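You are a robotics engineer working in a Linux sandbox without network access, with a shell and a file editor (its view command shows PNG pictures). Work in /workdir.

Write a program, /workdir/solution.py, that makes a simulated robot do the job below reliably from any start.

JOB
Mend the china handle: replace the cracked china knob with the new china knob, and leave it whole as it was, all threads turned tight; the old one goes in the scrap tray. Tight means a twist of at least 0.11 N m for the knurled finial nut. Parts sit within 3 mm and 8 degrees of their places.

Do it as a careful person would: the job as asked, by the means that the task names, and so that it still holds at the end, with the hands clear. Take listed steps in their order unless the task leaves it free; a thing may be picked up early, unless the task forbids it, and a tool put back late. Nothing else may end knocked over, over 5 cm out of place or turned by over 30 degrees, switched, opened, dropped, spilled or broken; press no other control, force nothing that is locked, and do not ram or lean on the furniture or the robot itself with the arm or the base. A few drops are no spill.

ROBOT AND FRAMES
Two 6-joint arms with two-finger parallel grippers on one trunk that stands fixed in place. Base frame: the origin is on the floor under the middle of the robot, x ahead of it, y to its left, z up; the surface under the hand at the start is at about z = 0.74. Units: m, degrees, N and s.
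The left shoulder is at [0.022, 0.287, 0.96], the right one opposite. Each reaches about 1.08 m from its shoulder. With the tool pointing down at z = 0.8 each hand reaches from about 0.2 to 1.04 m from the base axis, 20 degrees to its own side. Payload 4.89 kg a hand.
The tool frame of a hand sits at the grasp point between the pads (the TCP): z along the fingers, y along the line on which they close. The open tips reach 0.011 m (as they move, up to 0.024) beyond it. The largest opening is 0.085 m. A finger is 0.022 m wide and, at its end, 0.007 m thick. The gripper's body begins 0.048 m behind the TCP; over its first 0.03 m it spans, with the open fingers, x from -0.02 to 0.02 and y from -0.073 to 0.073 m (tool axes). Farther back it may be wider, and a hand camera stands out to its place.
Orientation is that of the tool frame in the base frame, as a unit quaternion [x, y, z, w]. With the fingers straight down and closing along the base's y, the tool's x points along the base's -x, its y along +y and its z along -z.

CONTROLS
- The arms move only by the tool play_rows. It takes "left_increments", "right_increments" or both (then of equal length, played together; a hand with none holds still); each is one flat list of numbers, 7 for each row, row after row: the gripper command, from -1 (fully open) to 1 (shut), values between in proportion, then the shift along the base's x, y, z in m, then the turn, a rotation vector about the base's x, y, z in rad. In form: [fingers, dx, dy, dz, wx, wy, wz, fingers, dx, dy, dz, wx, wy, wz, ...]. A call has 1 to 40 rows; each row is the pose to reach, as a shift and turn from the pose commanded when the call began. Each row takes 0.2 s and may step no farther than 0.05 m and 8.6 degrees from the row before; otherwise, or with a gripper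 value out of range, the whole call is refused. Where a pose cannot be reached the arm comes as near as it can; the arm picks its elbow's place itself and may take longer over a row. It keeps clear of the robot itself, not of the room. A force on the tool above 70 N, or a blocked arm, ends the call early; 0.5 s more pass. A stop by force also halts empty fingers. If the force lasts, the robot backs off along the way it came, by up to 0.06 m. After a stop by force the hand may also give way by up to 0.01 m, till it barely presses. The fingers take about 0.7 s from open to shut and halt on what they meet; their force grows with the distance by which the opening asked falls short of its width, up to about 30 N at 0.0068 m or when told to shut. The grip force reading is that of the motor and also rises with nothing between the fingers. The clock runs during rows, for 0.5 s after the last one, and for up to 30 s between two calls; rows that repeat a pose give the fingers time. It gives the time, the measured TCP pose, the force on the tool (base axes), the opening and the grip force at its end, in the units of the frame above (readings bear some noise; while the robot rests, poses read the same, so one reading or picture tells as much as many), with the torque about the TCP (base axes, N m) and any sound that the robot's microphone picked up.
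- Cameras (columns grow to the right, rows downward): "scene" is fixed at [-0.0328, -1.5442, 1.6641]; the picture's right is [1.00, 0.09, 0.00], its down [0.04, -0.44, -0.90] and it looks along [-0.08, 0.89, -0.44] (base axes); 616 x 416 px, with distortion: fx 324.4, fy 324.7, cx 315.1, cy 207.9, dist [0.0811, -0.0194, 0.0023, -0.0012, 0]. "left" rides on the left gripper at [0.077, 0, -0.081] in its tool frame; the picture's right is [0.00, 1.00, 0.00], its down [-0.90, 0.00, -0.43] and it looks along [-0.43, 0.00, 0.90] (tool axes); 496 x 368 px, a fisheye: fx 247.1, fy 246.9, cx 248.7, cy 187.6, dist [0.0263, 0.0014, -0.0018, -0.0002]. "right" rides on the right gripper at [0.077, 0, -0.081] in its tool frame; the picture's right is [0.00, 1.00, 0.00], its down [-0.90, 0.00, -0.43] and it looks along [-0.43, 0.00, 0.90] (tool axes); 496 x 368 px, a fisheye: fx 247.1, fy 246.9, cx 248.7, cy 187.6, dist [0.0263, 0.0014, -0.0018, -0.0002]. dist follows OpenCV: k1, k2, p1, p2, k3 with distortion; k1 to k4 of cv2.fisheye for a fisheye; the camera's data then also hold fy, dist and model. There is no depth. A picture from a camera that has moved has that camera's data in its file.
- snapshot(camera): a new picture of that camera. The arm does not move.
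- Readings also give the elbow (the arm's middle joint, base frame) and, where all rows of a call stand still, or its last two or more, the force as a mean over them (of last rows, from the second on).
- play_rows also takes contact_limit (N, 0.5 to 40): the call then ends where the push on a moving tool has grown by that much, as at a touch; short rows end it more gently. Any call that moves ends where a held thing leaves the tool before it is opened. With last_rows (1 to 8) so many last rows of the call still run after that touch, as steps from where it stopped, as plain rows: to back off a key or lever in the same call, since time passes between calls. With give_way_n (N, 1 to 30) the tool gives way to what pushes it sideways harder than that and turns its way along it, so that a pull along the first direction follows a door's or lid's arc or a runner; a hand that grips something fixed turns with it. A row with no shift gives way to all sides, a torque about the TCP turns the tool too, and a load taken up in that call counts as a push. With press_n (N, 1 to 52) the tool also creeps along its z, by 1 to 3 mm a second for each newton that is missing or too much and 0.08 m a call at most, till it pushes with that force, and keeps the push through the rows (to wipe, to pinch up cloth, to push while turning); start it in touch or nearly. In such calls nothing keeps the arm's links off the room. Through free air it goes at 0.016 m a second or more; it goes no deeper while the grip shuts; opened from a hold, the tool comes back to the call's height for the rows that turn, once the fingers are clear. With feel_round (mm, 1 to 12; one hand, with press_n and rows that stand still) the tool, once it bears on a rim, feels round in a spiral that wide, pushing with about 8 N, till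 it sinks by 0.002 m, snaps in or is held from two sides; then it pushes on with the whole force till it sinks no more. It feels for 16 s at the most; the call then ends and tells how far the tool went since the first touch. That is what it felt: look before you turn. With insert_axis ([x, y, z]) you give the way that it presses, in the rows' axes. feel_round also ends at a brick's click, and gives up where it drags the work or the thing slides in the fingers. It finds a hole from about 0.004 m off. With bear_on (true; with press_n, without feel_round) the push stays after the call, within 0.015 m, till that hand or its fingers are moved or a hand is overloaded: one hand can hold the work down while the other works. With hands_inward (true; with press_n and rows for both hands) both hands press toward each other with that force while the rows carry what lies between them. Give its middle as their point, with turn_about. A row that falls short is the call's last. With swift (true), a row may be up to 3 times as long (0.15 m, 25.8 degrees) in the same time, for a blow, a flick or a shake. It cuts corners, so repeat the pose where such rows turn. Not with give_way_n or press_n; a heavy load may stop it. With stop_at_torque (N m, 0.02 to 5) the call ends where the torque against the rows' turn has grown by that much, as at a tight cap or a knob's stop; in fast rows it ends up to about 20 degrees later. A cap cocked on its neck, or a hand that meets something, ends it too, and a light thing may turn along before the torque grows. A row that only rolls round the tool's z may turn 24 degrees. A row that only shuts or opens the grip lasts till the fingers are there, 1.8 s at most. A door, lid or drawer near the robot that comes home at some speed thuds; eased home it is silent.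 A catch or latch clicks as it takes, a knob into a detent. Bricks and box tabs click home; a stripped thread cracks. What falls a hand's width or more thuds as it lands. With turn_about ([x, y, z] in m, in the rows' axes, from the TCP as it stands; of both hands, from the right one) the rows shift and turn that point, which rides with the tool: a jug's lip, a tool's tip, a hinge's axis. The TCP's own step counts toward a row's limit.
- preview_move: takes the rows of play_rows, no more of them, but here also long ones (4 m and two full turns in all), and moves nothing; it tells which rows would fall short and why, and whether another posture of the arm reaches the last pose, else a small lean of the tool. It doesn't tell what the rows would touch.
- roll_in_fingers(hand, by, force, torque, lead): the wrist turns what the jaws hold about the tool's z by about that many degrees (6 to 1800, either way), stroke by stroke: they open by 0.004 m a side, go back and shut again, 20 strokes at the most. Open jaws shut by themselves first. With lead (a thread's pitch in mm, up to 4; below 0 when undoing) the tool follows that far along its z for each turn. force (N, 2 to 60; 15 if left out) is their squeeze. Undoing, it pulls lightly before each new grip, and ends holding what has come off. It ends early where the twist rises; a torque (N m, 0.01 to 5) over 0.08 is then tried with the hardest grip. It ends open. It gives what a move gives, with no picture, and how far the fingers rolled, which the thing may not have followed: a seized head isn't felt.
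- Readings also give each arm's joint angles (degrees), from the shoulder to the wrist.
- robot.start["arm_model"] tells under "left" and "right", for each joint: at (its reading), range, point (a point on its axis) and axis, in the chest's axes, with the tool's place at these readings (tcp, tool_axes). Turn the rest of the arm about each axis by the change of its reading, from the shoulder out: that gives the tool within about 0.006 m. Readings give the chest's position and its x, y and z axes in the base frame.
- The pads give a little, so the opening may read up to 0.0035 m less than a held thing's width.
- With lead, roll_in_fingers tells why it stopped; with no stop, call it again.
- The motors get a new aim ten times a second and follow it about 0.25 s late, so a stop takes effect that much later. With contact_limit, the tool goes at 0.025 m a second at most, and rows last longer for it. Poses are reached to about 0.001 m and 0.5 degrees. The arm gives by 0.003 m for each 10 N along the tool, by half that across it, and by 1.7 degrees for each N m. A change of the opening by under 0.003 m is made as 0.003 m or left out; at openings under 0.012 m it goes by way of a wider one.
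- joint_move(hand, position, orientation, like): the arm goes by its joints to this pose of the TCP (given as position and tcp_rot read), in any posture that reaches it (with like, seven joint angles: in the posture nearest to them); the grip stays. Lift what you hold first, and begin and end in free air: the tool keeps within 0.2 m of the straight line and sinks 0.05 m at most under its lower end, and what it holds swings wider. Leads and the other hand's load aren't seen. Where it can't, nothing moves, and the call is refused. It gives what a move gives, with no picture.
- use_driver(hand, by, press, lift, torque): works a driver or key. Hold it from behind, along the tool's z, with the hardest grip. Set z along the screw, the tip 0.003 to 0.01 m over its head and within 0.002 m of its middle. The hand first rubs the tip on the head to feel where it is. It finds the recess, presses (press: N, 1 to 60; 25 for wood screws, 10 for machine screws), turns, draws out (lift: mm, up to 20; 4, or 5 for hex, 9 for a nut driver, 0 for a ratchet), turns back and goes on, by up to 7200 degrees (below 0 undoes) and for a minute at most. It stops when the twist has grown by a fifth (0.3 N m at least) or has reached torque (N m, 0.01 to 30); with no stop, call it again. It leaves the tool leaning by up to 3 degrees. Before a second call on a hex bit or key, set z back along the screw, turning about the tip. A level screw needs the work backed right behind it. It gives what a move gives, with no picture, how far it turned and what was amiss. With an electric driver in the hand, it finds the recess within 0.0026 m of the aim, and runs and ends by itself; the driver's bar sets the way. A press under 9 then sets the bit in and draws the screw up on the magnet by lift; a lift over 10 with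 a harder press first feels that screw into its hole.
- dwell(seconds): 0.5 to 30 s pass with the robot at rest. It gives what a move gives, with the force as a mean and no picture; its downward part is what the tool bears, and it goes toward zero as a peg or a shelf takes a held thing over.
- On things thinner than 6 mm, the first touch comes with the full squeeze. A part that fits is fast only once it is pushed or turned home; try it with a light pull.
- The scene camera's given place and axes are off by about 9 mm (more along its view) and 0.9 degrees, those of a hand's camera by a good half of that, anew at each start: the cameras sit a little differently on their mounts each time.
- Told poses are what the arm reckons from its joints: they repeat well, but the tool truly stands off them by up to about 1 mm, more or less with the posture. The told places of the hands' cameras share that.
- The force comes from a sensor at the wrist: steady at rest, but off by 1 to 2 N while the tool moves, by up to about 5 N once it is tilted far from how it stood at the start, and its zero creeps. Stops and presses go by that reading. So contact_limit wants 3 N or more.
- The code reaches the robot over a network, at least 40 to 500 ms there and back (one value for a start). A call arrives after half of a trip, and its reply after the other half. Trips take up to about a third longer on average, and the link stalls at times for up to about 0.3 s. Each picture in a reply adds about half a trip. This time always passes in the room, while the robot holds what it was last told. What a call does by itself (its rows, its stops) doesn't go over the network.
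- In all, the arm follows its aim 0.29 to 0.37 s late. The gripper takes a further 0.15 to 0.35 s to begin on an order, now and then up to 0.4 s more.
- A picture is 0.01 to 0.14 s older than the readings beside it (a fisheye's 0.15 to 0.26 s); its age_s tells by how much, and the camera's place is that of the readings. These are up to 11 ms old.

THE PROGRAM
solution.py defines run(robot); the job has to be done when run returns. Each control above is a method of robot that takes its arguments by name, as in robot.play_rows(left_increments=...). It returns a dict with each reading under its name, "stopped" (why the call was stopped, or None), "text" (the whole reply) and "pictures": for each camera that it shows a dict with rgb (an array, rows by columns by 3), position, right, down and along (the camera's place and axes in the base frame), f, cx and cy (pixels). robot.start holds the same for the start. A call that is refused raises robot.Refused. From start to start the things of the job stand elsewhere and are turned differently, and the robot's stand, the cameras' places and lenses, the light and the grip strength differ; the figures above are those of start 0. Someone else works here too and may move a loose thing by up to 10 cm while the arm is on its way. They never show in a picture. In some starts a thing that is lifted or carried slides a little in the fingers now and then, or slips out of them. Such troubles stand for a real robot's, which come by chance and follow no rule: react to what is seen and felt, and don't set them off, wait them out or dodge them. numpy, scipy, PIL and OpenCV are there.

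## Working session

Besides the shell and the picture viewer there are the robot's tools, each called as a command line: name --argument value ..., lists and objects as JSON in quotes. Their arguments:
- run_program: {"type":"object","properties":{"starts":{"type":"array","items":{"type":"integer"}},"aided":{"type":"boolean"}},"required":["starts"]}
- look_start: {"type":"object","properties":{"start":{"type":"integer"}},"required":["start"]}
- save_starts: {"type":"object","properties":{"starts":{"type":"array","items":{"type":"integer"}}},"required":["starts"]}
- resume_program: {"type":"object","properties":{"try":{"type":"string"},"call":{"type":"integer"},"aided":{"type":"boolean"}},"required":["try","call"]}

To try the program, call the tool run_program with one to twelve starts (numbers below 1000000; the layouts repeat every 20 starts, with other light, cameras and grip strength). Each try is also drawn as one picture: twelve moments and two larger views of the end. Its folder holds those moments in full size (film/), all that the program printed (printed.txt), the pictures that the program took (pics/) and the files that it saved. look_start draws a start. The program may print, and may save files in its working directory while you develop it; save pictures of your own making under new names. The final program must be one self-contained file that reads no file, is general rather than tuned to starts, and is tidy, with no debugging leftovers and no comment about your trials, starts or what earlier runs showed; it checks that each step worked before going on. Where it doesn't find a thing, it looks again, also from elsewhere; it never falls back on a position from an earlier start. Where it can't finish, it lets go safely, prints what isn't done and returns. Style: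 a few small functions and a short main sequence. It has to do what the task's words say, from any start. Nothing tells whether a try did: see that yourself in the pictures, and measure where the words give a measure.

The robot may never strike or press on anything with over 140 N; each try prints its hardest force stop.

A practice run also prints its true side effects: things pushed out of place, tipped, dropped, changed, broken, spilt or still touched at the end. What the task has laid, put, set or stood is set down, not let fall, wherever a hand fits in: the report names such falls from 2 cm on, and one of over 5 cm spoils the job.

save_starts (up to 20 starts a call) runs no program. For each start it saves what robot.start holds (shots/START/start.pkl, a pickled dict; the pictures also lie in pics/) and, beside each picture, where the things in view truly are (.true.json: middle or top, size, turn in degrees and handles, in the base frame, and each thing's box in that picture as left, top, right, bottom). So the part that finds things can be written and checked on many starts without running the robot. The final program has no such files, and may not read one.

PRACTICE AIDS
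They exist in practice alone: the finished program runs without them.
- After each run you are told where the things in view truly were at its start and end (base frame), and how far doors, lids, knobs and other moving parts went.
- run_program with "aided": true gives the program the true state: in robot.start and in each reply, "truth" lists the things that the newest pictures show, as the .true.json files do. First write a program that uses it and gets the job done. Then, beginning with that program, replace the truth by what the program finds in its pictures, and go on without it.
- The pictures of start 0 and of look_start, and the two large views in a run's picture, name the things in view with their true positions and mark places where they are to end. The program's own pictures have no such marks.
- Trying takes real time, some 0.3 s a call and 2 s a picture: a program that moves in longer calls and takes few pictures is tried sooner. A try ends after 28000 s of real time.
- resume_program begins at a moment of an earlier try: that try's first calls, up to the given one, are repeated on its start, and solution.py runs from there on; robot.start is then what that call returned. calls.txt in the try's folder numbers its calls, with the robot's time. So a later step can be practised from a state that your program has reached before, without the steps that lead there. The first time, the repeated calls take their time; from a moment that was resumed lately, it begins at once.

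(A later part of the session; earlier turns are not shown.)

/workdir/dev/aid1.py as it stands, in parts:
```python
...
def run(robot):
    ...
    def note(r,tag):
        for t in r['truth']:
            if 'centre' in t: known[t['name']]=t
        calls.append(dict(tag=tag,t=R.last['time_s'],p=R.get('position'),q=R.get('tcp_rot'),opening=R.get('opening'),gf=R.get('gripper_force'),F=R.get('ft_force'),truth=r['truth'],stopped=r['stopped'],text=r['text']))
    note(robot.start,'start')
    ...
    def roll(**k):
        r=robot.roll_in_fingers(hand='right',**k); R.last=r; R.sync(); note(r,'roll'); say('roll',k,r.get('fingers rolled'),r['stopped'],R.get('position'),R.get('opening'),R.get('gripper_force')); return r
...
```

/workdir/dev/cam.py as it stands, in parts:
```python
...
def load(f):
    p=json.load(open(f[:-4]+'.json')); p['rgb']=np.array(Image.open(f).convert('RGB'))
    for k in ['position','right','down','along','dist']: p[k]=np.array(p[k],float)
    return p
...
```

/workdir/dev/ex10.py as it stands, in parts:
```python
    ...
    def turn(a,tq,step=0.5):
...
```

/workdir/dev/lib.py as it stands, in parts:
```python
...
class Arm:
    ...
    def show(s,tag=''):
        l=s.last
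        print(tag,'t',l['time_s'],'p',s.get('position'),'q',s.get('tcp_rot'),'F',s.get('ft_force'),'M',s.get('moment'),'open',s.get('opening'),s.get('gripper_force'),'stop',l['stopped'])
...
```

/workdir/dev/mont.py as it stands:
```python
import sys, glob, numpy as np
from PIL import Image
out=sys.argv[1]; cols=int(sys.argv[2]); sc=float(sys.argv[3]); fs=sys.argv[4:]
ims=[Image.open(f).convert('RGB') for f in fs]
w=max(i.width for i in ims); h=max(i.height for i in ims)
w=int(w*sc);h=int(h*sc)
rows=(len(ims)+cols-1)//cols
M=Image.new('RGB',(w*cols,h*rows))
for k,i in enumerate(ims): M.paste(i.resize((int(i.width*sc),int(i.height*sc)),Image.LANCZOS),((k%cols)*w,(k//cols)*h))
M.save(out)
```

```bash
cd /workdir; for s in 2 9; do echo == $s; tail -8 runs/015_start$s/out.txt | cut -c1-200; done; for s in 3 5 6 7 8 10; do echo == $s; grep -E "^grip|torque asked|STOP|tilt [2-9]|tilt [1-9][0-9]" runs/015_start$s/out.txt | cut -c1-150; done
cat > dev/inh.py <<'E'
import pickle,sys,numpy as np
from scipy.spatial.transform import Rotation as Rot
for d in sys.argv[1:]:
    calls=pickle.load(open(d+'/calls.pkl','rb')); prev={}
    for i,c in enumerate(calls):
        for t in c['truth']:
            if 'centre' in t and t['name'] in('china knob','cracked china knob','brass collar','knurled finial nut'):
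                v=Rot.from_quat(c['q']).inv().apply(np.array(t['centre'])-c['p'])*1000
                if c['gf']>15 and np.linalg.norm(v-[0,0,19])<9:
                    if t['name'] in prev and (np.abs(v-prev[t['name']][0]).max()>1.8 or abs(t['tilt']-prev[t['name']][1])>1) : print(d,i,c['tag'],c['t'],t['name'],prev[t['name']][0].round(1),'->',v.round(1),prev[t['name']][1],t['tilt'],c['p'])
                    prev[t['name']]=(v,t['tilt'])
                else: prev.pop(t['name'],None)
E
python3 dev/inh.py runs/015_start*
```

```text
== 2
col0 246.3 inhand [-0.   0.2 21.5] tilt 0 open 0.0228 26.6
STOP 247.8 stopped in row 3 (right hand): the held thing left the tool; the commanded pose is now the measured one
col1 247.8 inhand [-0.1  0.3 47.3] tilt 0 open 0.0 21.4
LOST brass collar {'name': 'brass collar', 'centre': [0.66, 0.079, 0.888], 'size': [0.023, 0.022, 0.008], 'yaw': -90.0, 'tilt': 0, 'foot_top_z': [0.884, 0.892]}
 say('LOST',n,known[n]); raise RuntimeError('lost')
                                                                                                      ^^^^^^^^^^^^^^^^^^^^^^^^^^
RuntimeError: lost

== 9
new0 284.3 inhand [-0.4 -0.3 19.5] tilt 1 open 0.0388 31.3
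STOP 286.0 stopped in row 5 (right hand): the held thing left the tool; the commanded pose is now the measured one
new1 286.0 inhand [-16.3 -18.3 173.6] tilt 50 open 0.0 20.4
LOST china knob {'name': 'china knob', 'centre': [0.688, 0.09, 0.764], 'size': [0.039, 0.037, 0.027], 'yaw': 66.0, 'tilt': 50, 'foot_top_z': [0.741, 0.787]}
 say('LOST',n,known[n]); raise RuntimeError('lost')
                                                                                                      ^^^^^^^^^^^^^^^^^^^^^^^^^^
RuntimeError: lost

== 3
grip [-0.2  0.7  0.5] 39.6
nut2 223.9 inhand [-0.2  0.2 17.1] tilt 2 open 0.0168 40.3
roll {'by': 900, 'lead': 1.0, 'torque': 0.16} 360.0 the twist at the wrist rose to the torque asked for [0.5598 0.1801 0.9169] 0.0256 0.1
== 5
grip [ 0.  -0.7  0.6] 40.7
roll {'by': 900, 'lead': 1.0, 'torque': 0.16} 350.0 the twist at the wrist rose to the torque asked for [0.6099 0.0797 0.9173] 0.0264 0.0
== 6
grip [0.1 0.1 0.5] 34.1
nut2 221.0 inhand [ 0.8  0.1 16.8] tilt 3 open 0.0168 33.6
nut3 227.7 inhand [-0.2  0.6 18. ] tilt 2 open 0.0168 33.7
nut4 229.2 inhand [-0.4  0.3 16.9] tilt 2 open 0.0168 33.9
nut5 233.8 inhand [-0.2  0.1 17.6] tilt 2 open 0.0168 34.0
roll {'by': 900, 'lead': 1.0, 'torque': 0.16} 360.0 the twist at the wrist rose to the torque asked for [0.7092 0.0298 0.9173] 0.0255 0.0
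== 7
grip [-0.1 -0.1  0.3] 36.4
nut2 240.1 inhand [ 0.2 -0.5 18.6] tilt 2 open 0.0168 36.0
roll {'by': 900, 'lead': 1.0, 'torque': 0.16} 350.0 the twist at the wrist rose to the torque asked for [0.6592 0.1804 0.9172] 0.0264 0.1
== 8
grip [0.3 0.7 0.6] 21.2
nut2 227.2 inhand [ 0.9 -0.3 18. ] tilt 3 open 0.016 20.1
nut3 234.2 inhand [-0.2  0.3 21.2] tilt 2 open 0.016 20.6
nut4 235.9 inhand [-0.5  0.9 20.2] tilt 2 open 0.016 21.1
roll {'by': 900, 'lead': 1.0, 'torque': 0.16} 369.0 the twist at the wrist rose to the torque asked for [0.7094 0.0297 0.9199] 0.0256 0.0
== 10
grip [ 0.  -0.9  0.5] 20.6
roll {'by': 900, 'lead': 1.0, 'torque': 0.16} 358.0 the twist at the wrist rose to the torque asked for [0.6107 0.0797 0.9181] 0.0256 0.1
runs/015_start7 28 move 244.4 knurled finial nut [ 0.2 -0.5 18.6] -> [-0.1  0.2 18.5] 2 0 [0.6592 0.1809 0.9405]
runs/015_start8 29 move 234.2 knurled finial nut [-0.2 -0.2 17.7] -> [-0.2  0.3 21.2] 2 2 [0.7098 0.0297 0.9402]
```

run_program --starts '[11,12,13,14,15,16,17,18,19,20]' --aided true

```text
start 11: the program ran to its end; ended at 529 s after 130 calls; force stops 0; side effects: none; picture: runs/016_start11/film.png
truly, at the start (base frame, m): china knob middle [0.477, -0.151, 0.762], turned 45.0 degrees; brass collar middle [0.56, 0.03, 0.888], turned -90.0 degrees; knurled finial nut middle [0.56, 0.03, 0.901], turned -90.0 degrees; cracked china knob middle [0.56, 0.03, 0.87], turned -90.0 degrees; scrap tray top [0.587, -0.154, 0.753], turned -71.0 degrees; painted drawer middle [0.56, 0.085, 0.829], turned -90.0 degrees; drawer work board middle [0.58, 0.05, 0.759], turned -90.0 degrees; scrap tray middle [0.587, -0.154, 0.76], turned -71.0 degrees; drawer knob leaflet middle [0.813, -0.02, 0.873], turned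 -91.0 degrees
truly, at the end (base frame, m): china knob middle [0.56, 0.03, 0.87], turned 43.0 degrees; brass collar middle [0.561, 0.031, 0.888], turned -90.0 degrees; knurled finial nut middle [0.56, 0.03, 0.901], turned -109.0 degrees; cracked china knob middle [0.586, -0.154, 0.766], turned -91.0 degrees; scrap tray top [0.587, -0.153, 0.753], turned -71.0 degrees; painted drawer middle [0.56, 0.085, 0.829], turned -90.0 degrees; drawer work board middle [0.58, 0.051, 0.759], turned -90.0 degrees; scrap tray middle [0.587, -0.153, 0.76], turned -71.0 degrees; drawer knob leaflet middle [0.813, -0.02, 0.873], turned -91.0 degrees

start 12: the program ran to its end; ended at 230 s after 50 calls; force stops 0; side effects: none; picture: runs/016_start12/film.png
truly, at the start (base frame, m): china knob middle [0.474, 0.048, 0.762], turned -34.0 degrees; brass collar middle [0.56, 0.18, 0.888], turned -90.0 degrees; knurled finial nut middle [0.56, 0.18, 0.901], turned -90.0 degrees; cracked china knob middle [0.56, 0.18, 0.87], turned -90.0 degrees; scrap tray top [0.63, 0.0, 0.753], turned -90.0 degrees; painted drawer middle [0.56, 0.235, 0.829], turned -90.0 degrees; drawer work board middle [0.58, 0.2, 0.759], turned -90.0 degrees; scrap tray middle [0.63, 0.0, 0.76], turned -90.0 degrees
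truly, at the end (base frame, m): china knob middle [0.474, 0.048, 0.762], turned -34.0 degrees; brass collar middle [0.56, 0.18, 0.888], turned -90.0 degrees; knurled finial nut middle [0.538, 0.235, 0.863], turned 88.0 degrees; cracked china knob middle [0.56, 0.179, 0.87], turned -90.0 degrees; scrap tray top [0.63, 0.0, 0.753], turned -90.0 degrees; painted drawer middle [0.56, 0.235, 0.829], turned -90.0 degrees; drawer work board middle [0.58, 0.2, 0.759], turned -90.0 degrees; scrap tray middle [0.63, 0.0, 0.76], turned -90.0 degrees; drawer knob leaflet middle [0.839, 0.089, 0.873], turned -84.0 degrees

start 13: the program ran to its end; ended at 480 s after 129 calls; force stops 0; side effects: none; picture: runs/016_start13/film.png
truly, at the start (base frame, m): china knob middle [0.497, -0.03, 0.753], turned -119.0 degrees; brass collar middle [0.61, 0.13, 0.888], turned -90.0 degrees; knurled finial nut middle [0.61, 0.13, 0.901], turned -90.0 degrees; cracked china knob middle [0.61, 0.13, 0.87], turned -90.0 degrees; scrap tray top [0.607, -0.07, 0.753], turned 113.0 degrees; painted drawer middle [0.61, 0.185, 0.829], turned -90.0 degrees; scrap tray middle [0.607, -0.07, 0.76], turned 113.0 degrees; drawer work board middle [0.63, 0.15, 0.759], turned -90.0 degrees
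truly, at the end (base frame, m): china knob middle [0.61, 0.13, 0.87], turned -119.0 degrees; brass collar middle [0.609, 0.129, 0.888], turned -90.0 degrees; knurled finial nut middle [0.609, 0.13, 0.901], turned 71.0 degrees; cracked china knob middle [0.607, -0.071, 0.766], turned -91.0 degrees; scrap tray top [0.607, -0.07, 0.753], turned 113.0 degrees; painted drawer middle [0.609, 0.185, 0.829], turned -90.0 degrees; drawer work board middle [0.63, 0.15, 0.759], turned -90.0 degrees; scrap tray middle [0.607, -0.07, 0.76], turned 113.0 degrees; drawer knob leaflet middle [0.894, 0.14, 0.873], turned -83.0 degrees

start 14: the program ran to its end; ended at 538 s after 129 calls; force stops 0; side effects: none; picture: runs/016_start14/film.png
truly, at the start (base frame, m): china knob middle [0.598, -0.085, 0.753], turned -29.0 degrees; brass collar middle [0.71, 0.03, 0.888], turned -90.0 degrees; knurled finial nut middle [0.71, 0.03, 0.901], turned -90.0 degrees; cracked china knob middle [0.71, 0.03, 0.87], turned -90.0 degrees; scrap tray top [0.78, -0.15, 0.753], turned -90.0 degrees; painted drawer middle [0.71, 0.085, 0.829], turned -90.0 degrees; drawer work board middle [0.73, 0.05, 0.759], turned -90.0 degrees; scrap tray middle [0.78, -0.15, 0.76], turned -90.0 degrees
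truly, at the end (base frame, m): china knob middle [0.709, 0.03, 0.87], turned -29.0 degrees; brass collar middle [0.709, 0.03, 0.888], turned -90.0 degrees; knurled finial nut middle [0.71, 0.03, 0.901], turned -123.0 degrees; cracked china knob middle [0.78, -0.149, 0.766], turned -91.0 degrees; scrap tray top [0.78, -0.15, 0.753], turned -90.0 degrees; painted drawer middle [0.71, 0.085, 0.829], turned -90.0 degrees; drawer work board middle [0.73, 0.05, 0.759], turned -90.0 degrees; scrap tray middle [0.78, -0.15, 0.76], turned -90.0 degrees; drawer knob leaflet middle [0.968, -0.008, 0.873], turned -91.0 degrees

start 15: the program ran to its end; ended at 509 s after 128 calls; force stops 0; side effects: none; picture: runs/016_start15/film.png
truly, at the start (base frame, m): china knob middle [0.645, 0.078, 0.762], turned -91.0 degrees; brass collar middle [0.56, 0.13, 0.888], turned -90.0 degrees; knurled finial nut middle [0.56, 0.13, 0.901], turned -90.0 degrees; cracked china knob middle [0.56, 0.13, 0.87], turned -90.0 degrees; scrap tray top [0.63, -0.05, 0.753], turned -90.0 degrees; painted drawer middle [0.56, 0.185, 0.829], turned -90.0 degrees; drawer knob leaflet middle [0.84, 0.205, 0.873], turned -97.0 degrees; drawer work board middle [0.58, 0.15, 0.759], turned -90.0 degrees; scrap tray middle [0.63, -0.05, 0.76], turned -90.0 degrees
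truly, at the end (base frame, m): china knob middle [0.56, 0.13, 0.87], turned 90.0 degrees; brass collar middle [0.56, 0.13, 0.888], turned -90.0 degrees; knurled finial nut middle [0.56, 0.13, 0.901], turned 59.0 degrees; cracked china knob middle [0.63, -0.051, 0.766], turned -88.0 degrees; scrap tray top [0.63, -0.05, 0.753], turned -90.0 degrees; painted drawer middle [0.56, 0.185, 0.829], turned -90.0 degrees; drawer work board middle [0.58, 0.15, 0.759], turned -90.0 degrees; scrap tray middle [0.63, -0.05, 0.76], turned -90.0 degrees; drawer knob leaflet middle [0.84, 0.205, 0.873], turned -97.0 degrees

start 16: the program ran to its end; ended at 535 s after 131 calls; force stops 0; side effects: none; picture: runs/016_start16/film.png
truly, at the start (base frame, m): china knob middle [0.477, -0.113, 0.762], turned -64.0 degrees; brass collar middle [0.56, 0.03, 0.888], turned -90.0 degrees; knurled finial nut middle [0.56, 0.03, 0.901], turned -90.0 degrees; cracked china knob middle [0.56, 0.03, 0.87], turned -90.0 degrees; scrap tray top [0.611, -0.115, 0.753], turned -145.0 degrees; painted drawer middle [0.56, 0.085, 0.829], turned -90.0 degrees; drawer work board middle [0.58, 0.05, 0.759], turned -90.0 degrees; scrap tray middle [0.611, -0.115, 0.76], turned -145.0 degrees
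truly, at the end (base frame, m): china knob middle [0.592, 0.038, 0.869], turned -98.0 degrees; brass collar middle [0.56, 0.029, 0.861], turned -91.0 degrees; knurled finial nut middle [0.56, 0.029, 0.901], turned -83.0 degrees; cracked china knob middle [0.612, -0.115, 0.766], turned 0.0 degrees; scrap tray top [0.611, -0.115, 0.753], turned -145.0 degrees; painted drawer middle [0.56, 0.084, 0.829], turned -90.0 degrees; drawer work board middle [0.58, 0.05, 0.759], turned -90.0 degrees; scrap tray middle [0.611, -0.115, 0.76], turned -145.0 degrees; drawer knob leaflet middle [0.834, -0.028, 0.873], turned -87.0 degrees

start 17: the program ran to its end; ended at 263 s after 50 calls; force stops 0; side effects: none; picture: runs/016_start17/film.png
truly, at the start (base frame, m): china knob middle [0.537, -0.1, 0.762], turned -77.0 degrees; brass collar middle [0.56, 0.03, 0.888], turned -90.0 degrees; knurled finial nut middle [0.56, 0.03, 0.901], turned -90.0 degrees; cracked china knob middle [0.56, 0.03, 0.87], turned -90.0 degrees; scrap tray top [0.63, -0.15, 0.753], turned -90.0 degrees; painted drawer middle [0.56, 0.085, 0.829], turned -90.0 degrees; scrap tray middle [0.63, -0.15, 0.76], turned -90.0 degrees; drawer work board middle [0.58, 0.05, 0.759], turned -90.0 degrees
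truly, at the end (base frame, m): china knob middle [0.537, -0.1, 0.762], turned -77.0 degrees; brass collar middle [0.559, 0.03, 0.888], turned -90.0 degrees; knurled finial nut middle [0.538, 0.085, 0.863], turned -92.0 degrees; cracked china knob middle [0.559, 0.029, 0.87], turned -90.0 degrees; scrap tray top [0.63, -0.15, 0.753], turned -90.0 degrees; painted drawer middle [0.56, 0.085, 0.829], turned -90.0 degrees; drawer work board middle [0.58, 0.05, 0.759], turned -90.0 degrees; scrap tray middle [0.63, -0.15, 0.76], turned -90.0 degrees; drawer knob leaflet middle [0.856, 0.027, 0.873], turned -91.0 degrees

start 18: the program ran to its end; ended at 544 s after 129 calls; force stops 0; side effects: none; picture: runs/016_start18/film.png
truly, at the start (base frame, m): china knob middle [0.592, -0.114, 0.762], turned -94.0 degrees; brass collar middle [0.61, 0.08, 0.888], turned -90.0 degrees; knurled finial nut middle [0.61, 0.08, 0.901], turned -90.0 degrees; cracked china knob middle [0.61, 0.08, 0.87], turned -90.0 degrees; scrap tray top [0.68, -0.1, 0.753], turned -90.0 degrees; painted drawer middle [0.61, 0.135, 0.829], turned -90.0 degrees; drawer work board middle [0.63, 0.1, 0.759], turned -90.0 degrees; scrap tray middle [0.68, -0.1, 0.76], turned -90.0 degrees
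truly, at the end (base frame, m): china knob middle [0.609, 0.079, 0.87], turned -94.0 degrees; brass collar middle [0.609, 0.079, 0.888], turned -91.0 degrees; knurled finial nut middle [0.61, 0.08, 0.901], turned -108.0 degrees; cracked china knob middle [0.68, -0.1, 0.766], turned -91.0 degrees; scrap tray top [0.68, -0.1, 0.753], turned -90.0 degrees; painted drawer middle [0.61, 0.135, 0.829], turned -90.0 degrees; drawer work board middle [0.63, 0.1, 0.759], turned -90.0 degrees; scrap tray middle [0.68, -0.1, 0.76], turned -90.0 degrees; drawer knob leaflet middle [0.882, 0.156, 0.873], turned -92.0 degrees

start 19: the program ran to its end; ended at 298 s after 76 calls; force stops 0; side effects: none; picture: runs/016_start19/film.png
truly, at the start (base frame, m): china knob middle [0.542, -0.068, 0.759], turned -97.0 degrees; brass collar middle [0.66, 0.08, 0.888], turned -90.0 degrees; knurled finial nut middle [0.66, 0.08, 0.901], turned -90.0 degrees; cracked china knob middle [0.66, 0.08, 0.87], turned -90.0 degrees; scrap tray top [0.705, -0.074, 0.753], turned 71.0 degrees; painted drawer middle [0.66, 0.135, 0.829], turned -90.0 degrees; scrap tray middle [0.705, -0.074, 0.76], turned 71.0 degrees; drawer work board middle [0.68, 0.1, 0.759], turned -90.0 degrees
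truly, at the end (base frame, m): china knob middle [0.542, -0.068, 0.759], turned -97.0 degrees; brass collar middle [0.684, 0.135, 0.858], turned -110.0 degrees; knurled finial nut middle [0.638, 0.134, 0.863], turned -97.0 degrees; cracked china knob middle [0.705, -0.076, 0.766], turned 4.0 degrees; scrap tray top [0.705, -0.074, 0.753], turned 71.0 degrees; scrap tray middle [0.705, -0.074, 0.76], turned 71.0 degrees; painted drawer middle [0.66, 0.135, 0.829], turned -90.0 degrees; drawer work board middle [0.68, 0.1, 0.759], turned -90.0 degrees; drawer knob leaflet middle [0.947, 0.047, 0.873], turned -96.0 degrees; spray gun work board middle [0.745, -0.132, 0.474], turned -90.0 degrees

start 20: the program ran to its end; ended at 291 s after 88 calls; force stops 2, the hardest at 70 N; side effects: none; picture: runs/016_start20/film.png
truly, at the start (base frame, m): china knob middle [0.54, -0.149, 0.762], turned 58.0 degrees; brass collar middle [0.61, -0.02, 0.888], turned -90.0 degrees; knurled finial nut middle [0.61, -0.02, 0.901], turned -90.0 degrees; cracked china knob middle [0.61, -0.02, 0.87], turned -90.0 degrees; scrap tray top [0.544, -0.25, 0.753], turned 86.0 degrees; scrap tray middle [0.544, -0.25, 0.76], turned 86.0 degrees; painted drawer middle [0.61, 0.035, 0.829], turned -90.0 degrees
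truly, at the end (base frame, m): china knob middle [0.614, -0.124, 0.762], turned 66.0 degrees; brass collar middle [0.638, 0.039, 0.858], turned -90.0 degrees; knurled finial nut middle [0.592, 0.039, 0.863], turned -107.0 degrees; cracked china knob middle [0.55, -0.247, 0.766], turned -97.0 degrees; scrap tray top [0.549, -0.247, 0.753], turned 86.0 degrees; painted drawer middle [0.616, 0.039, 0.829], turned -90.0 degrees; scrap tray middle [0.549, -0.247, 0.76], turned 86.0 degrees; drawer work board middle [0.636, 0.004, 0.759], turned -90.0 degrees; drawer knob leaflet middle [0.903, -0.017, 0.873], turned -84.0 degrees
```

```bash
cd /workdir; for d in runs/016_start*; do echo == $d; grep -E "^grip|LOST|STOP|tilted" $d/out.txt | cut -c1-150; done; python3 dev/inh.py runs/016_start*; python3 dev/mont.py dev/m.png 3 1.0 $(ls runs/015_start9/pics/*right.png | tail -3)
```

```text
== runs/016_start11
grip [ 0.  -0.5  0.5] 24.3
== runs/016_start12
grip [-0.4 -1.7  0.3] 28.9
STOP 225.2 stopped in row 3 (right hand): the held thing left the tool; the commanded pose is now the measured one
LOST brass collar {'name': 'brass collar', 'centre': [0.56, 0.18, 0.888], 'size': [0.023, 0.022, 0.008], 'yaw': -90.0, 'tilt': 0, 'foot_top_z': [0.884
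 say('LOST',n,known[n]); raise RuntimeError('lost')
== runs/016_start13
grip [0.  0.3 0.3] 42.6
== runs/016_start14
grip [0.5 0.7 0. ] 23.1
== runs/016_start15
grip [0.  1.1 1. ] 34.0
== runs/016_start16
grip [ 0.4 -1.1  0.6] 32.6
== runs/016_start17
grip [-0.2  0.6  0.8] 24.8
STOP 256.5 stopped in row 3 (right hand): the held thing left the tool; the commanded pose is now the measured one
LOST brass collar {'name': 'brass collar', 'centre': [0.559, 0.03, 0.888], 'size': [0.023, 0.022, 0.008], 'yaw': -90.0, 'tilt': 0, 'foot_top_z': [0.88
 say('LOST',n,known[n]); raise RuntimeError('lost')
== runs/016_start18
grip [ 0.  -1.   0.9] 23.8
== runs/016_start19
grip [-0.1  0.4 -0.2] 31.9
    if known[NEW]['tilt']>5: raise RuntimeError('tilted')
RuntimeError: tilted
== runs/016_start20
grip [ 0.  -1.   0.8] 21.9
STOP 282.8 stopped in row 3 (right hand): the force on the tool passed its limit at 70 N (the readings are from after the stop); the commanded pose is
STOP 284.1 stopped in row 3 (right hand): the force on the tool passed its limit at 70 N (the readings are from after the stop); the commanded pose is
LOST china knob {'name': 'china knob', 'centre': [0.614, -0.124, 0.762], 'size': [0.039, 0.037, 0.027], 'yaw': 66.0, 'tilt': 0, 'foot_top_z': [0.749, 
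 say('LOST',n,known[n]); raise RuntimeError('lost')
runs/016_start15 28 move 218.8 knurled finial nut [ 0.9  1.5 18. ] -> [ 0.7 -0.6 17.1] 0 0 [0.5594 0.1306 0.9401]
runs/016_start15 85 move 296.9 china knob [ 1.  -0.3 19.9] -> [-1.1 -1.  19.9] 1 1 [0.6449 0.078  0.9449]
```

View /workdir/dev/m.png

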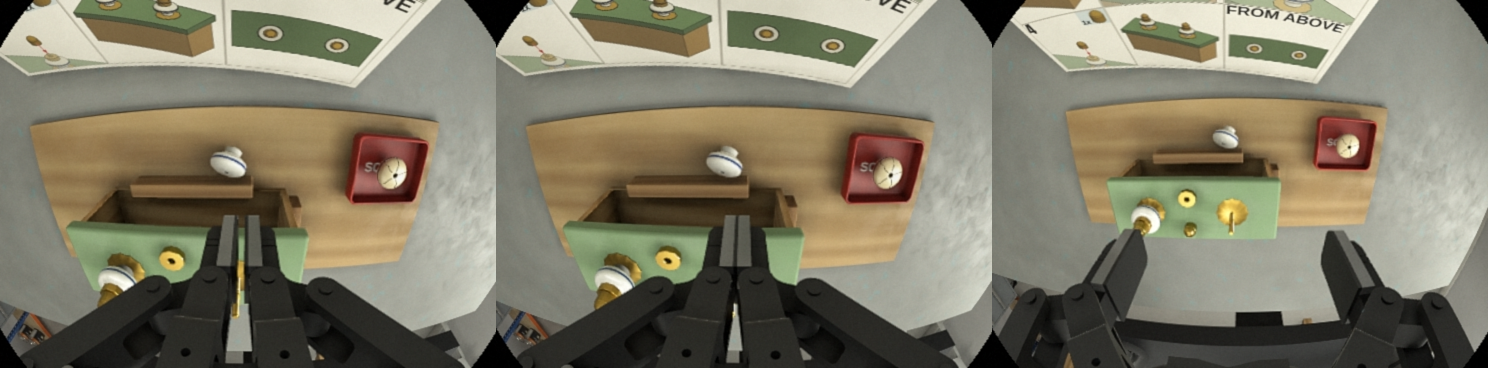

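```bash
cd /workdir; grep -A7 "^new0" runs/016_start16/out.txt | cut -c1-200; python3 - <<'E'
import pickle
for d,a,b in [('runs/016_start20',72,90),('runs/016_start16',86,96)]:
    calls=pickle.load(open(d+'/calls.pkl','rb'))
    for i,c in enumerate(calls):
        if a<=i<b:
            print(i,c['tag'],c['t'],c['p'],c['q'][:2],c['opening'],[(t['centre'],t['tilt']) for t in c['truth'] if t['name'] in('china knob',)],[t['centre'][:2] for t in c['truth'] if t['name'] in('painted drawer',)],(c['stopped'] or '')[31:70])
E
grep -h -i -E "sound|heard|micro" -r runs/016_start*/out.txt | head; python3 - <<'E'
import pickle,glob
for d in glob.glob('runs/01[56]_*'):
    for c in pickle.load(open(d+'/calls.pkl','rb')):
        for l in c['text'].split('\n'):
            if not l.startswith(('left','right','chest','time','taken','stopped','fingers','strokes','the right tool')): print(d,c['t'],l)
E
```

```text
new0 306.1 inhand [-9.5  1.5 18.4] tilt 50 open 0.0348 32.8
new1 308.2 inhand [-9.6  1.9 18. ] tilt 50 open 0.0348 32.8
new2 311.7 inhand [-9.6  1.9 18.3] tilt 50 open 0.0348 32.9
touch [0.5499 0.0293 0.9301] True
feel [0.5497 0.0303 0.9278] stopped in row 6 (right hand): it sank and bears again, or is held from two sides; the commanded pose is now the measured one
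home [0.5498 0.0311 0.9272]
china knob home 326.8 inhand [-9.   1.7 17.3] tilt 51 open 0.0348 32.1
col6 335.5 inhand [ 0.6  0.3 21.5] tilt 0 open 0.0228 32.7
72 move 275.4 [ 0.5401 -0.1489  0.95  ] [-0.644  0.765] 0.0853 [([0.54, -0.149, 0.762], 0)] [[0.61, 0.035]] 
73 k1 275.4 [ 0.5401 -0.1489  0.95  ] [-0.644  0.765] 0.0853 [([0.54, -0.149, 0.762], 0)] [[0.61, 0.035]] 
74 move 277.0 [ 0.5397 -0.1485  0.8402] [-0.644  0.765] 0.0853 [([0.585, -0.135, 0.762], 0)] [[0.61, 0.035]] 
75 k2 277.0 [ 0.5397 -0.1485  0.8402] [-0.644  0.765] 0.0853 [([0.591, -0.133, 0.763], 0)] [[0.61, 0.035]] 
76 move 280.1 [ 0.5398 -0.1486  0.8403] [-0.002  1.   ] 0.0853 [([0.608, -0.128, 0.762], 0)] [[0.61, 0.035]] 
77 move 281.6 [ 0.5398 -0.1486  0.8403] [-0.003  1.   ] 0.0551 [([0.608, -0.128, 0.762], 0)] [[0.61, 0.035]] 
78 move 282.8 [ 0.5889 -0.134   0.8298] [-0.004  1.   ] 0.0551 [([0.61, -0.127, 0.762], 0)] [[0.613, 0.037]] the force on the tool passed its limit 
79 k3 282.8 [ 0.5889 -0.134   0.8298] [-0.004  1.   ] 0.0551 [([0.61, -0.127, 0.762], 0)] [[0.613, 0.037]] 
80 move 284.1 [ 0.5962 -0.1317  0.8248] [-0.018  0.999] 0.0548 [([0.614, -0.124, 0.762], 0)] [[0.616, 0.039]] the force on the tool passed its limit 
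81 k4 284.1 [ 0.5962 -0.1317  0.8248] [-0.018  0.999] 0.0548 [([0.614, -0.124, 0.762], 0)] [[0.616, 0.039]] 
82 move 286.0 [ 0.5958 -0.1318  0.8259] [-0.017  1.   ] 0.0 [([0.614, -0.124, 0.762], 0)] [[0.616, 0.039]] 
83 new0 286.0 [ 0.5958 -0.1318  0.8259] [-0.017  1.   ] 0.0 [([0.614, -0.124, 0.762], 0)] [[0.616, 0.039]] 
84 lost 286.0 [ 0.5958 -0.1318  0.8259] [-0.017  1.   ] 0.0 [([0.614, -0.124, 0.762], 0)] [[0.616, 0.039]] 
85 move 290.7 [ 0.5957 -0.1318  1.051 ] [-0.017  1.   ] 0.0847 [([0.614, -0.124, 0.762], 0)] [[0.616, 0.039]] 
86 lost 290.7 [ 0.5957 -0.1318  1.051 ] [-0.017  1.   ] 0.0847 [([0.614, -0.124, 0.762], 0)] [[0.616, 0.039]] 
86 move 309.6 [ 0.5215 -0.1839  0.9448] [-0.002  1.   ] 0.0348 [([0.531, -0.182, 0.927], 50)] [[0.56, 0.086]] 
87 move 311.7 [0.5594 0.0301 0.9453] [-0.002  1.   ] 0.0348 [([0.569, 0.032, 0.928], 50)] [[0.56, 0.086]] 
88 new2 311.7 [0.5594 0.0301 0.9453] [-0.002  1.   ] 0.0348 [([0.569, 0.032, 0.927], 50)] [[0.56, 0.086]] 
89 move 313.3 [0.55   0.0286 0.9353] [-0.002  1.   ] 0.0348 [([0.559, 0.03, 0.918], 50)] [[0.56, 0.086]] 
90 move 316.1 [0.5499 0.0293 0.9301] [-0.002  1.   ] 0.0348 [([0.559, 0.031, 0.912], 50)] [[0.56, 0.086]]  the force on the tool changed by as mu
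91 move 325.5 [0.5497 0.0303 0.9278] [0.006 1.   ] 0.0348 [([0.559, 0.032, 0.91], 51)] [[0.56, 0.084]] it sank and bears again, or is held fro
92 move 326.8 [0.5498 0.0311 0.9272] [0.006 1.   ] 0.0348 [([0.559, 0.033, 0.91], 51)] [[0.56, 0.084]] the force on the tool changed by as muc
93 china knob home 326.8 [0.5498 0.0311 0.9272] [0.006 1.   ] 0.0348 [([0.559, 0.033, 0.91], 51)] [[0.56, 0.084]] 
94 move 329.2 [0.5499 0.0301 0.9273] [0.006 1.   ] 0.0508 [([0.559, 0.033, 0.91], 52)] [[0.56, 0.084]] 
95 move 330.3 [0.5498 0.0299 0.945 ] [0.006 1.   ] 0.0508 [([0.559, 0.033, 0.91], 52)] [[0.56, 0.084]] 
runs/016_start20 282.8 stops so far: 1, the hardest at 70 N
runs/016_start20 284.1 stops so far: 2, the hardest at 70 N
runs/016_start20 286.0 stops so far: 2, the hardest at 70 N
runs/016_start20 290.7 stops so far: 2, the hardest at 70 N
```

```bash
mkdir -p /workdir/src; cd /workdir; cat > src/a_head.py <<'E'
"""Mend the china handle: swap the cracked knob for the new one and do the nut up tight.

The right hand does the work. Its camera finds each part by fitting the part's known outline to
pictures from two sides; heights, the stud and the twist are felt. Lengths are in metres.
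"""
from dataclasses import dataclass

import cv2
import numpy as np
from scipy.spatial.transform import Rotation

UP = np.array([0.0, 0.0, 1.0])
TABLE = 0.74                                # height of the bench top
BOARD_THICKNESS = 0.009
FRONT_HEIGHT = 0.114                        # the drawer's front above the bench
FRONT_HALF = np.array([0.116, 0.045])       # half its length and width
KNOB_SPAN = 0.055                           # each knob from the front's middle
STUD_HEIGHT = 0.046                         # the stud's end above the front
PITCH_MM = 1.0
TIGHT = 0.11                                # N m


class Trouble(Exception):
    """A step did not work and may be tried again."""


def unit(v):
    return v / (np.linalg.norm(v, axis=-1, keepdims=True) + 1e-12)


def tilt_of(axis):
    return np.degrees(np.arccos(np.clip(axis[2], -1, 1)))


def heading(degrees):
    return np.array([np.cos(np.radians(degrees)), np.sin(np.radians(degrees)), 0.0])


def turn_onto(a, b):
    """The rotation vector of the shortest turn from direction a to direction b."""
    across = np.cross(a, b)
    if np.linalg.norm(across) < 1e-9:
        across = np.array([1e-9, 0.0, 0.0])
    return unit(across * 1e6) * np.arccos(np.clip(a @ b, -1, 1))


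# ---------------------------------------------------------------- the parts

def rings(*profile):
    """Points on circles about z, given as (radius, height) in mm."""
    angle = np.linspace(0, 2 * np.pi, 36, endpoint=False)
    return np.array([[r * np.cos(a), r * np.sin(a), h] for r, h in profile for a in angle]) / 1000


@dataclass(eq=False)
class Part:
    """A body of revolution about z, with its origin at the middle of the place to grip."""
    name: str
    stuff: str          # "china" or "brass"
    pieces: list        # convex pieces of its shape
    marks: list         # (ring, the same ring shifted off the mark, surface normal, colour channel)
    width: float
    foot: float         # from the origin down to its underside
    seat: float         # its underside above the drawer's front, once fitted
    bite: float         # how far the fingertips pass the origin


def china_knob(name):
    head = rings((8.5, -10.3), (17.0, -4.3), (18.9, -1.6), (19.2, 0.5), (18.5, 3.4), (16.4, 6.2),
                 (12.0, 8.5), (6.0, 9.5))
    neck = rings((8.6, -17.5), (8.0, -10.3))
    marks = [(rings((19.2, 1.0)), rings((19.2, 2.0)), (1, 0.1), "blue"),
             (rings((19.0, -1.5)), rings((19.0, -2.5)), (1, -0.2), "blue"),
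             (rings((3.1, 9.5)), rings((4.1, 9.5)), (0, 1), "dark"),
             (rings((3.1, -17.5)), rings((4.1, -17.5)), (0, -1), "dark")]
    return Part(name, "china", [head, neck], marks, 0.039, 0.0175, 0.003, 0.0065)


NEW_KNOB = china_knob("new knob")
OLD_KNOB = china_knob("cracked knob")
COLLAR = Part("collar", "brass", [rings((11.1, -4), (11.1, 4))], [], 0.023, 0.004, 0.030, 0.0028)
NUT = Part("nut", "brass", [rings((8.2, -7), (8.2, 4), (6.8, 7.4), (4.8, 9.6), (2, 10.9))], [],
           0.017, 0.007, 0.038, 0.0052)


@dataclass
class Pose:
    middle: np.ndarray
    axis: np.ndarray
    score: float = 0.0

    def place(self, points):
        return Rotation.from_rotvec(turn_onto(UP, self.axis)).apply(points) + self.middle

E
cat > src/b_vis.py <<'E'

# ---------------------------------------------------------------- pictures

def colour_cast(picture):
    """The camera's tint, taken from the grey bench that fills much of the picture."""
    rgb = picture["rgb"].reshape(-1, 3).astype(np.float32)
    rgb = rgb[(rgb.min(1) > 50) & (rgb.max(1) < 235)]
    tint = rgb / rgb.mean(1, keepdims=True)
    return np.median(tint[np.ptp(tint, axis=1) < 0.25], axis=0)


class View:
    """A hand camera's picture, split into channels in which each material stands out."""

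    def __init__(self, picture, cast, fingers=()):
        self.picture = picture
        self.fingers = fingers
        self.axes = np.column_stack([picture["right"], picture["down"], picture["along"]])
        self.remount(np.zeros(6))
        self.rgb = cv2.GaussianBlur(picture["rgb"].astype(np.float32), (0, 0), 0.7) / np.float32(cast)
        r, g, b = cv2.split(self.rgb)
        total = r + g + b + 40
        self.channel = {"china": np.log(b + 0.7 * np.maximum(b - r, 0) + 25),
                        "brass": 2.5 * (np.minimum(r, 1.3 * g) - b) / total,
                        "blue": 4 * np.maximum(b - r, 0) / total,
                        "dark": -np.log(total),
                        "green": (g - np.maximum(r, b)) / total,
                        "red": (r - 1.7 * np.maximum(g, b)) / total}

    def remount(self, mount):
        """Apply the camera's error on its mount: a shift and a turn in its own axes."""
        self.eye = self.picture["position"] + self.axes @ mount[:3]
        self.frame = self.axes @ Rotation.from_rotvec(mount[3:]).as_matrix()

    def _bent(self, angle):
        return angle * np.polyval([*self.picture["dist"][::-1], 1], angle ** 2)

    def pixels(self, points):
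        p, seen = self.picture, (points - self.eye) @ self.frame
        off = np.hypot(seen[..., 0], seen[..., 1]) + 1e-12
        scale = self._bent(np.minimum(np.arctan2(off, seen[..., 2]), 1.6)) / off
        return seen[..., :2] * scale[..., None] * [p["f"], p["fy"]] + [p["cx"], p["cy"]]

    def on_level(self, pixels, height):
        """Where the pixels' rays meet a level plane."""
        p = self.picture
        xy = (pixels - [p["cx"], p["cy"]]) / [p["f"], p["fy"]]
        off = angle = np.linalg.norm(xy, axis=1) + 1e-12
        for _ in range(6):
            angle = angle * off / self._bent(angle)
        rays = np.column_stack([unit(xy) * np.sin(angle)[:, None], np.cos(angle)]) @ self.frame.T
        return self.eye + rays * (height - self.eye[2]) / np.minimum(rays[:, 2:], -0.05)

    def sample(self, name, pixels):
        return cv2.remap(self.channel[name], pixels.astype(np.float32), None, cv2.INTER_LINEAR,
                         borderMode=cv2.BORDER_REPLICATE)

    def shows(self, pixels):
        """Which pixels lie within the lens's circle and clear of the fingers."""
        size = np.array(self.rgb.shape[1::-1])
        clear = ((pixels > 4) & (pixels < size - 5)).all(-1)
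        clear &= np.linalg.norm(pixels - size / 2, axis=-1) < 0.5 * size[0]
        for corners in self.fingers:
            clear &= ~within(hull_of(self.pixels(corners))[1], pixels, 1.5)
        return clear


def hull_of(pixels):
    order = cv2.convexHull(pixels.astype(np.float32), returnPoints=False)[:, 0]
    return order, pixels[order]


def outward(polygon):
    side = unit(np.roll(polygon, -1, 0) - polygon)
    return np.column_stack([side[:, 1], -side[:, 0]])


def within(polygon, pixels, margin):
    normals = outward(polygon)
    return (pixels @ normals.T - (polygon * normals).sum(1) < margin).all(-1)


# ---------------------------------------------------------------- fitting outlines to pictures

def silhouette(points, order, polygon):
    """Evenly spaced points round a convex piece's outline, with their normals in the picture."""
    ends = np.cumsum(np.linalg.norm(np.roll(polygon, -1, 0) - polygon, axis=1))
    at = np.linspace(0, ends[-1], 48, endpoint=False)
    side = np.searchsorted(ends, at, side="right")
    starts = np.r_[0, ends[:-1]]
    share = ((at - starts[side]) / (ends - starts)[side])[:, None]
    between = points[order[side]] * (1 - share) + points[np.roll(order, -1)[side]] * share
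    return between, outward(polygon)[side]


def edges(view, bodies):
    """The edges that a view should show: (body's index, points on it, normals, channel)."""
    pieces = []
    for index, (part, pose) in enumerate(bodies):
        for points in part.pieces:
            placed = pose.place(points)
            pieces.append((index, part, points, np.linalg.norm(placed.mean(0) - view.eye),
                           *hull_of(view.pixels(placed))))
    found = []
    for index, part, points, depth, order, polygon in pieces:
        hiders = [p[5] for p in pieces if p[5] is not polygon and (p[3] < depth or p[1].stuff == part.stuff)]
        found.append((index, *silhouette(points, order, polygon), part.stuff, hiders))
    for index, (part, pose) in enumerate(bodies):
        for ring, beside, (out, up), channel in part.marks:
            placed = pose.place(ring)
            normal = pose.place(out * unit(ring * [1, 1, 0]) + up * UP) - pose.middle
            facing = (unit(normal) * unit(view.eye - placed)).sum(1) > 0.25
            pixels = view.pixels(placed)
            normals = outward(pixels)
            normals = unit(normals + np.roll(normals, 1, 0))
            normals *= np.sign((normals * (view.pixels(pose.place(beside)) - pixels)).sum(1))[:, None]
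            found.append((index, ring[facing], normals[facing], channel, [p[5] for p in pieces if p[0] > index]))
    for index, points, normals, channel, hiders in found:
        if len(points):
            pixels = view.pixels(bodies[index][1].place(points))
            clear = view.shows(pixels)
            for polygon in hiders:
                clear &= ~within(polygon, pixels, 1.0)
            if clear.any():
                yield index, points[clear], pixels[clear], normals[clear], channel


def nearest_step(view, channel, pixels, normals, reach):
    """Along each normal, where the channel falls most steeply, and how clearly (0 to 1)."""
    offsets = np.arange(-reach - 1.5, reach + 1.6, 0.5)
    line = view.sample(channel, pixels[:, None] + normals[:, None] * offsets[:, None])
    fall = line[:, :-4] - line[:, 4:]
    offsets = offsets[2:-2]
    best = 1 + np.argmax((fall * np.exp(-0.5 * (offsets / reach) ** 2))[:, 1:-1], axis=1)
    before, peak, after = (fall[np.arange(len(best)), best + i] for i in (-1, 0, 1))
    between = np.clip(0.5 * (before - after) / np.minimum(before - 2 * peak + after, -1e-6), -1, 1)
    return offsets[best] + 0.5 * between, np.clip((peak - 0.02) / 0.13, 0, 1)


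def align(views, model, spread, reaches):
    """Fit the numbers of model(numbers) -> (bodies, mount or None), expected within spread of zero.

    Returns them with the share of the expected edges that the pictures show.
    """
    def arrange(numbers):
        bodies, mount = model(numbers)
        for view in views if mount is not None else ():
            view.remount(mount)
        return bodies

    def offsets(numbers):
        bodies = arrange(numbers)
        return np.concatenate([((view.pixels(bodies[index][1].place(points)) - pixels) * normals).sum(1)
                               for view, index, points, pixels, normals, _ in seen])

    numbers, score = np.zeros(len(spread)), 0.0
    for reach in reaches:
        bodies = arrange(numbers)
        seen = [(view, *edge) for view in views for edge in edges(view, bodies)]
        if sum(len(edge[2]) for edge in seen) < 12 * len(views):
            return numbers, 0.0
        wanted, clearness = np.hstack([nearest_step(view, channel, pixels, normals, reach)
                                       for view, _, _, pixels, normals, channel in seen])
        slopes = np.column_stack([offsets(numbers + step) for step in np.diag(spread * 1e-3)]) * 1e3
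        left = wanted
        for _ in range(4):
            weight = 0.5 * clearness / (1 + (left / (0.3 * reach)) ** 2) ** 2
            step = np.linalg.solve(slopes.T * weight @ slopes + np.eye(len(spread)),
                                   slopes.T * weight @ wanted - numbers / spread)
            left = wanted - slopes @ step
        numbers = numbers + step * spread
        score = np.mean(clearness * np.exp(-0.5 * left ** 2))
    arrange(numbers)
    return numbers, score


def fit_pose(views, part, guess, shift=(0.01, 0.01, 0.01), turn=0.4, reaches=(8, 6, 4, 3, 2, 2)):
    """The part's pose near a guess, which may be off by about shift and turn."""
    def pose_at(numbers):
        axis = unit(guess.place(np.r_[numbers[3:], 1.0]) - guess.middle)
        return Pose(guess.middle + numbers[:3], axis)

    numbers, score = align(views, lambda numbers: ([(part, pose_at(numbers))], None),
                           np.array([*shift, turn, turn]), reaches)
    pose = pose_at(numbers)
    pose.score = score
    return pose
E
cat > dev/t_common.py <<'E'
import sys,pickle,glob,time,types,re
import numpy as np, cv2
from PIL import Image
S=types.ModuleType('S'); sys.modules['S']=S
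exec(compile(''.join(open(f).read() for f in sorted(glob.glob('/workdir/src/*.py'))),'S','exec'),S.__dict__)
from scipy.spatial.transform import Rotation as Rot
np.set_printoptions(precision=1,suppress=True,linewidth=200)
RUNS={int(d.split('start')[1]):d for d in glob.glob('/workdir/runs/01[3456]_start*')}
def load(s):
    log=pickle.load(open(RUNS[s]+'/log.pkl','rb')); return {l['tag']:l for l in log}
def tru(l,name):
    for t in l['truth']:
        if t['name']==name and 'centre' in t: return t
def fingers(l):
    w=float(l['opening']); tip=np.interp(w,[0,.016,.03,.038,.05,.06,.085],[.0243,.0246,.024,.0232,.0213,.0193,.0113]); R=Rot.from_quat(l['q']); out=[]
    for s in(-1,1):
        out.append(R.apply([[x,s*y,z] for x in(-.011,.011) for y in (w/2,w/2+.014) for z in(tip,tip-.04)])+l['p'])
    return out
def view(l,cast,mount=None):
    v=S.View(l['pic'],cast,fingers(l))
    if mount is not None: v.remount(mount)
    return v
def draw(v,bodies,half=40,zoom=4):
    c=v.pixels(bodies[0][1].middle); x0,y0=int(c[0])-half,int(c[1])-half
    im=cv2.warpAffine(v.picture['rgb'],np.float32([[zoom,0,(-x0+.5)*zoom-.5],[0,zoom,(-y0+.5)*zoom-.5]]),(2*half*zoom,2*half*zoom),flags=cv2.INTER_CUBIC)
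    for i,pts,px,n,ch in S.edges(v,bodies):
        for p in px:
            q=(p-[x0,y0]+.5)*zoom-.5; cv2.circle(im,(int(q[0]*16),int(q[1]*16)),14,{'china':(255,0,0),'brass':(255,0,255),'blue':(0,255,0),'dark':(0,255,255)}[ch],-1,cv2.LINE_AA,4)
    return im
def sheet(ims,cols,f='/workdir/dev/m.png'):
    ims=list(ims); ims+=[ims[0]*0]*(-len(ims)%cols)
    Image.fromarray(np.vstack([np.hstack(ims[i:i+cols]) for i in range(0,len(ims),cols)])).save(f)
def stack(xy,front,knob):
    return [(p,S.Pose(np.array([*xy,front+p.seat+p.foot]),S.UP)) for p in (knob,S.COLLAR,S.NUT)]
def calib(L,tags=('c0','c1','c2','c3','c4','c5','c6'),zs=0.0003):
    cast=S.colour_cast(L['survey']['pic']); n=np.array(tru(L['c1'],'knurled finial nut')['centre'][:2])
    vs=[view(L[t],cast) for t in tags]
    def model(x): return stack(n+x[:2],0.854+x[4],S.OLD_KNOB)+stack(n+[0,.11]+x[2:4],0.854+x[4],S.NEW_KNOB), x[5:]
    x,sc=S.align(vs,model,np.array([.01]*4+[zs]+[.005]*3+[.01]*3),(14,12,8,6,4,3,2,2))
    return cast,x,sc,vs,model
E
cat > dev/t_cal.py <<'E'
from t_common import *
for s in sorted(RUNS):
    L=load(s); t=time.time(); cast,x,sc,vs,model=calib(L,zs=.005)
    print(s,(x[:8]*1000),np.degrees(x[8:]),'%.2f'%sc,'%.1fs'%(time.time()-t))
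    if s==4: ims=[draw(v,model(x)[0]) for v in vs[1:]]
    if s==7: ims+=[draw(v,model(x)[0]) for v in vs[1:]]
sheet(ims,6)
E
cd dev; python3 t_cal.py
```

```text
1 [ 0.7 -0.5  0.9  1.2 -1.3  0.6 -0.   8.3] [-0.2  0.3  0.1] 0.67 0.9s
2 [ 0.1 -0.3  0.1  2.7  0.1  4.4 -4.9  1.8] [0.  0.4 0.2] 0.62 0.9s
3 [-0.1  1.  -1.7  3.7 -0.9 -2.  -3.8 -2.6] [-0.5  0.1 -0.2] 0.59 0.8s
4 [ 0.2  0.4 -0.5  3.2 -0.4  0.3 -1.2 -2.2] [-0.5  0.4 -0.3] 0.56 0.8s
5 [-0.7 -0.4 -0.7  1.9 -0.9  3.2 -1.4 -0.9] [-0.1  0.4 -0. ] 0.65 0.8s
6 [-0.4 -0.  -0.6  2.6 -1.9 -0.7  1.4 -0.4] [-0.9 -0.  -0.1] 0.59 0.8s
7 [-0.5 -0.2 -1.7  1.9 -0.9 -3.6 -4.7  0.8] [-0.2 -0.2  0. ] 0.61 0.7s
8 [-1.  -0.1 -0.9  1.9 -2.8 -1.1 -0.  -4.8] [-0.1  0.5  0.1] 0.62 0.7s
9 [ 0.5 -0.5  0.8  2.4 -1.   2.9  0.9  3. ] [-0.6  0.4 -0. ] 0.63 0.7s
10 [ 1.   0.   0.8  3.2 -0.6 -4.4 -9.6  2.6] [-0.3  0.2  0.1] 0.57 1.0s
11 [ 0.2 -0.6 -1.1  1.5 -3.   1.4 -2.8 -3.9] [-0.2  0.2 -0.2] 0.59 1.0s
12 [ 0.6 -0.7 -0.3  1.4 -0.9  0.2 -1.4 -1.8] [-0.1  0.3 -0.1] 0.61 1.0s
13 [  0.5  -0.4  -0.3   2.   -2.2  -1.2  -7.6 -13.7] [-0.1  0.7 -0.1] 0.57 1.0s
14 [ 0.3 -0.4  0.   2.5 -1.5 -1.7  0.6  4.3] [-0.4  0.4  0.4] 0.60 1.0s
15 [-1.3  0.3 -2.6  4.4 -0.3 -7.1 -2.2 -2.1] [-0.3  0.4  0.2] 0.57 1.0s
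16 [ 0.4 -1.2  0.9  2.5 -1.1 -0.5 -3.4  0.5] [-0.6  0.3  0.1] 0.58 1.1s
17 [ -0.5  -0.2  -0.5   2.1  -0.3  -1.1   0.1 -12.5] [0.  0.6 0.1] 0.67 1.0s
18 [ 0.6 -0.8  0.4  1.5 -1.4  1.2 -3.7 -0.7] [-0.1  0.1 -0.5] 0.65 1.0s
19 [-1.1  0.5 -0.8  3.1  0.1  1.8  3.1 12.9] [-0.6  0.4  0.2] 0.61 0.9s
20 [ 0.6 -0.4  0.9  2.   0.2  3.8 -5.1  3. ] [-0.3  0.1 -0.1] 0.62 0.8s
```

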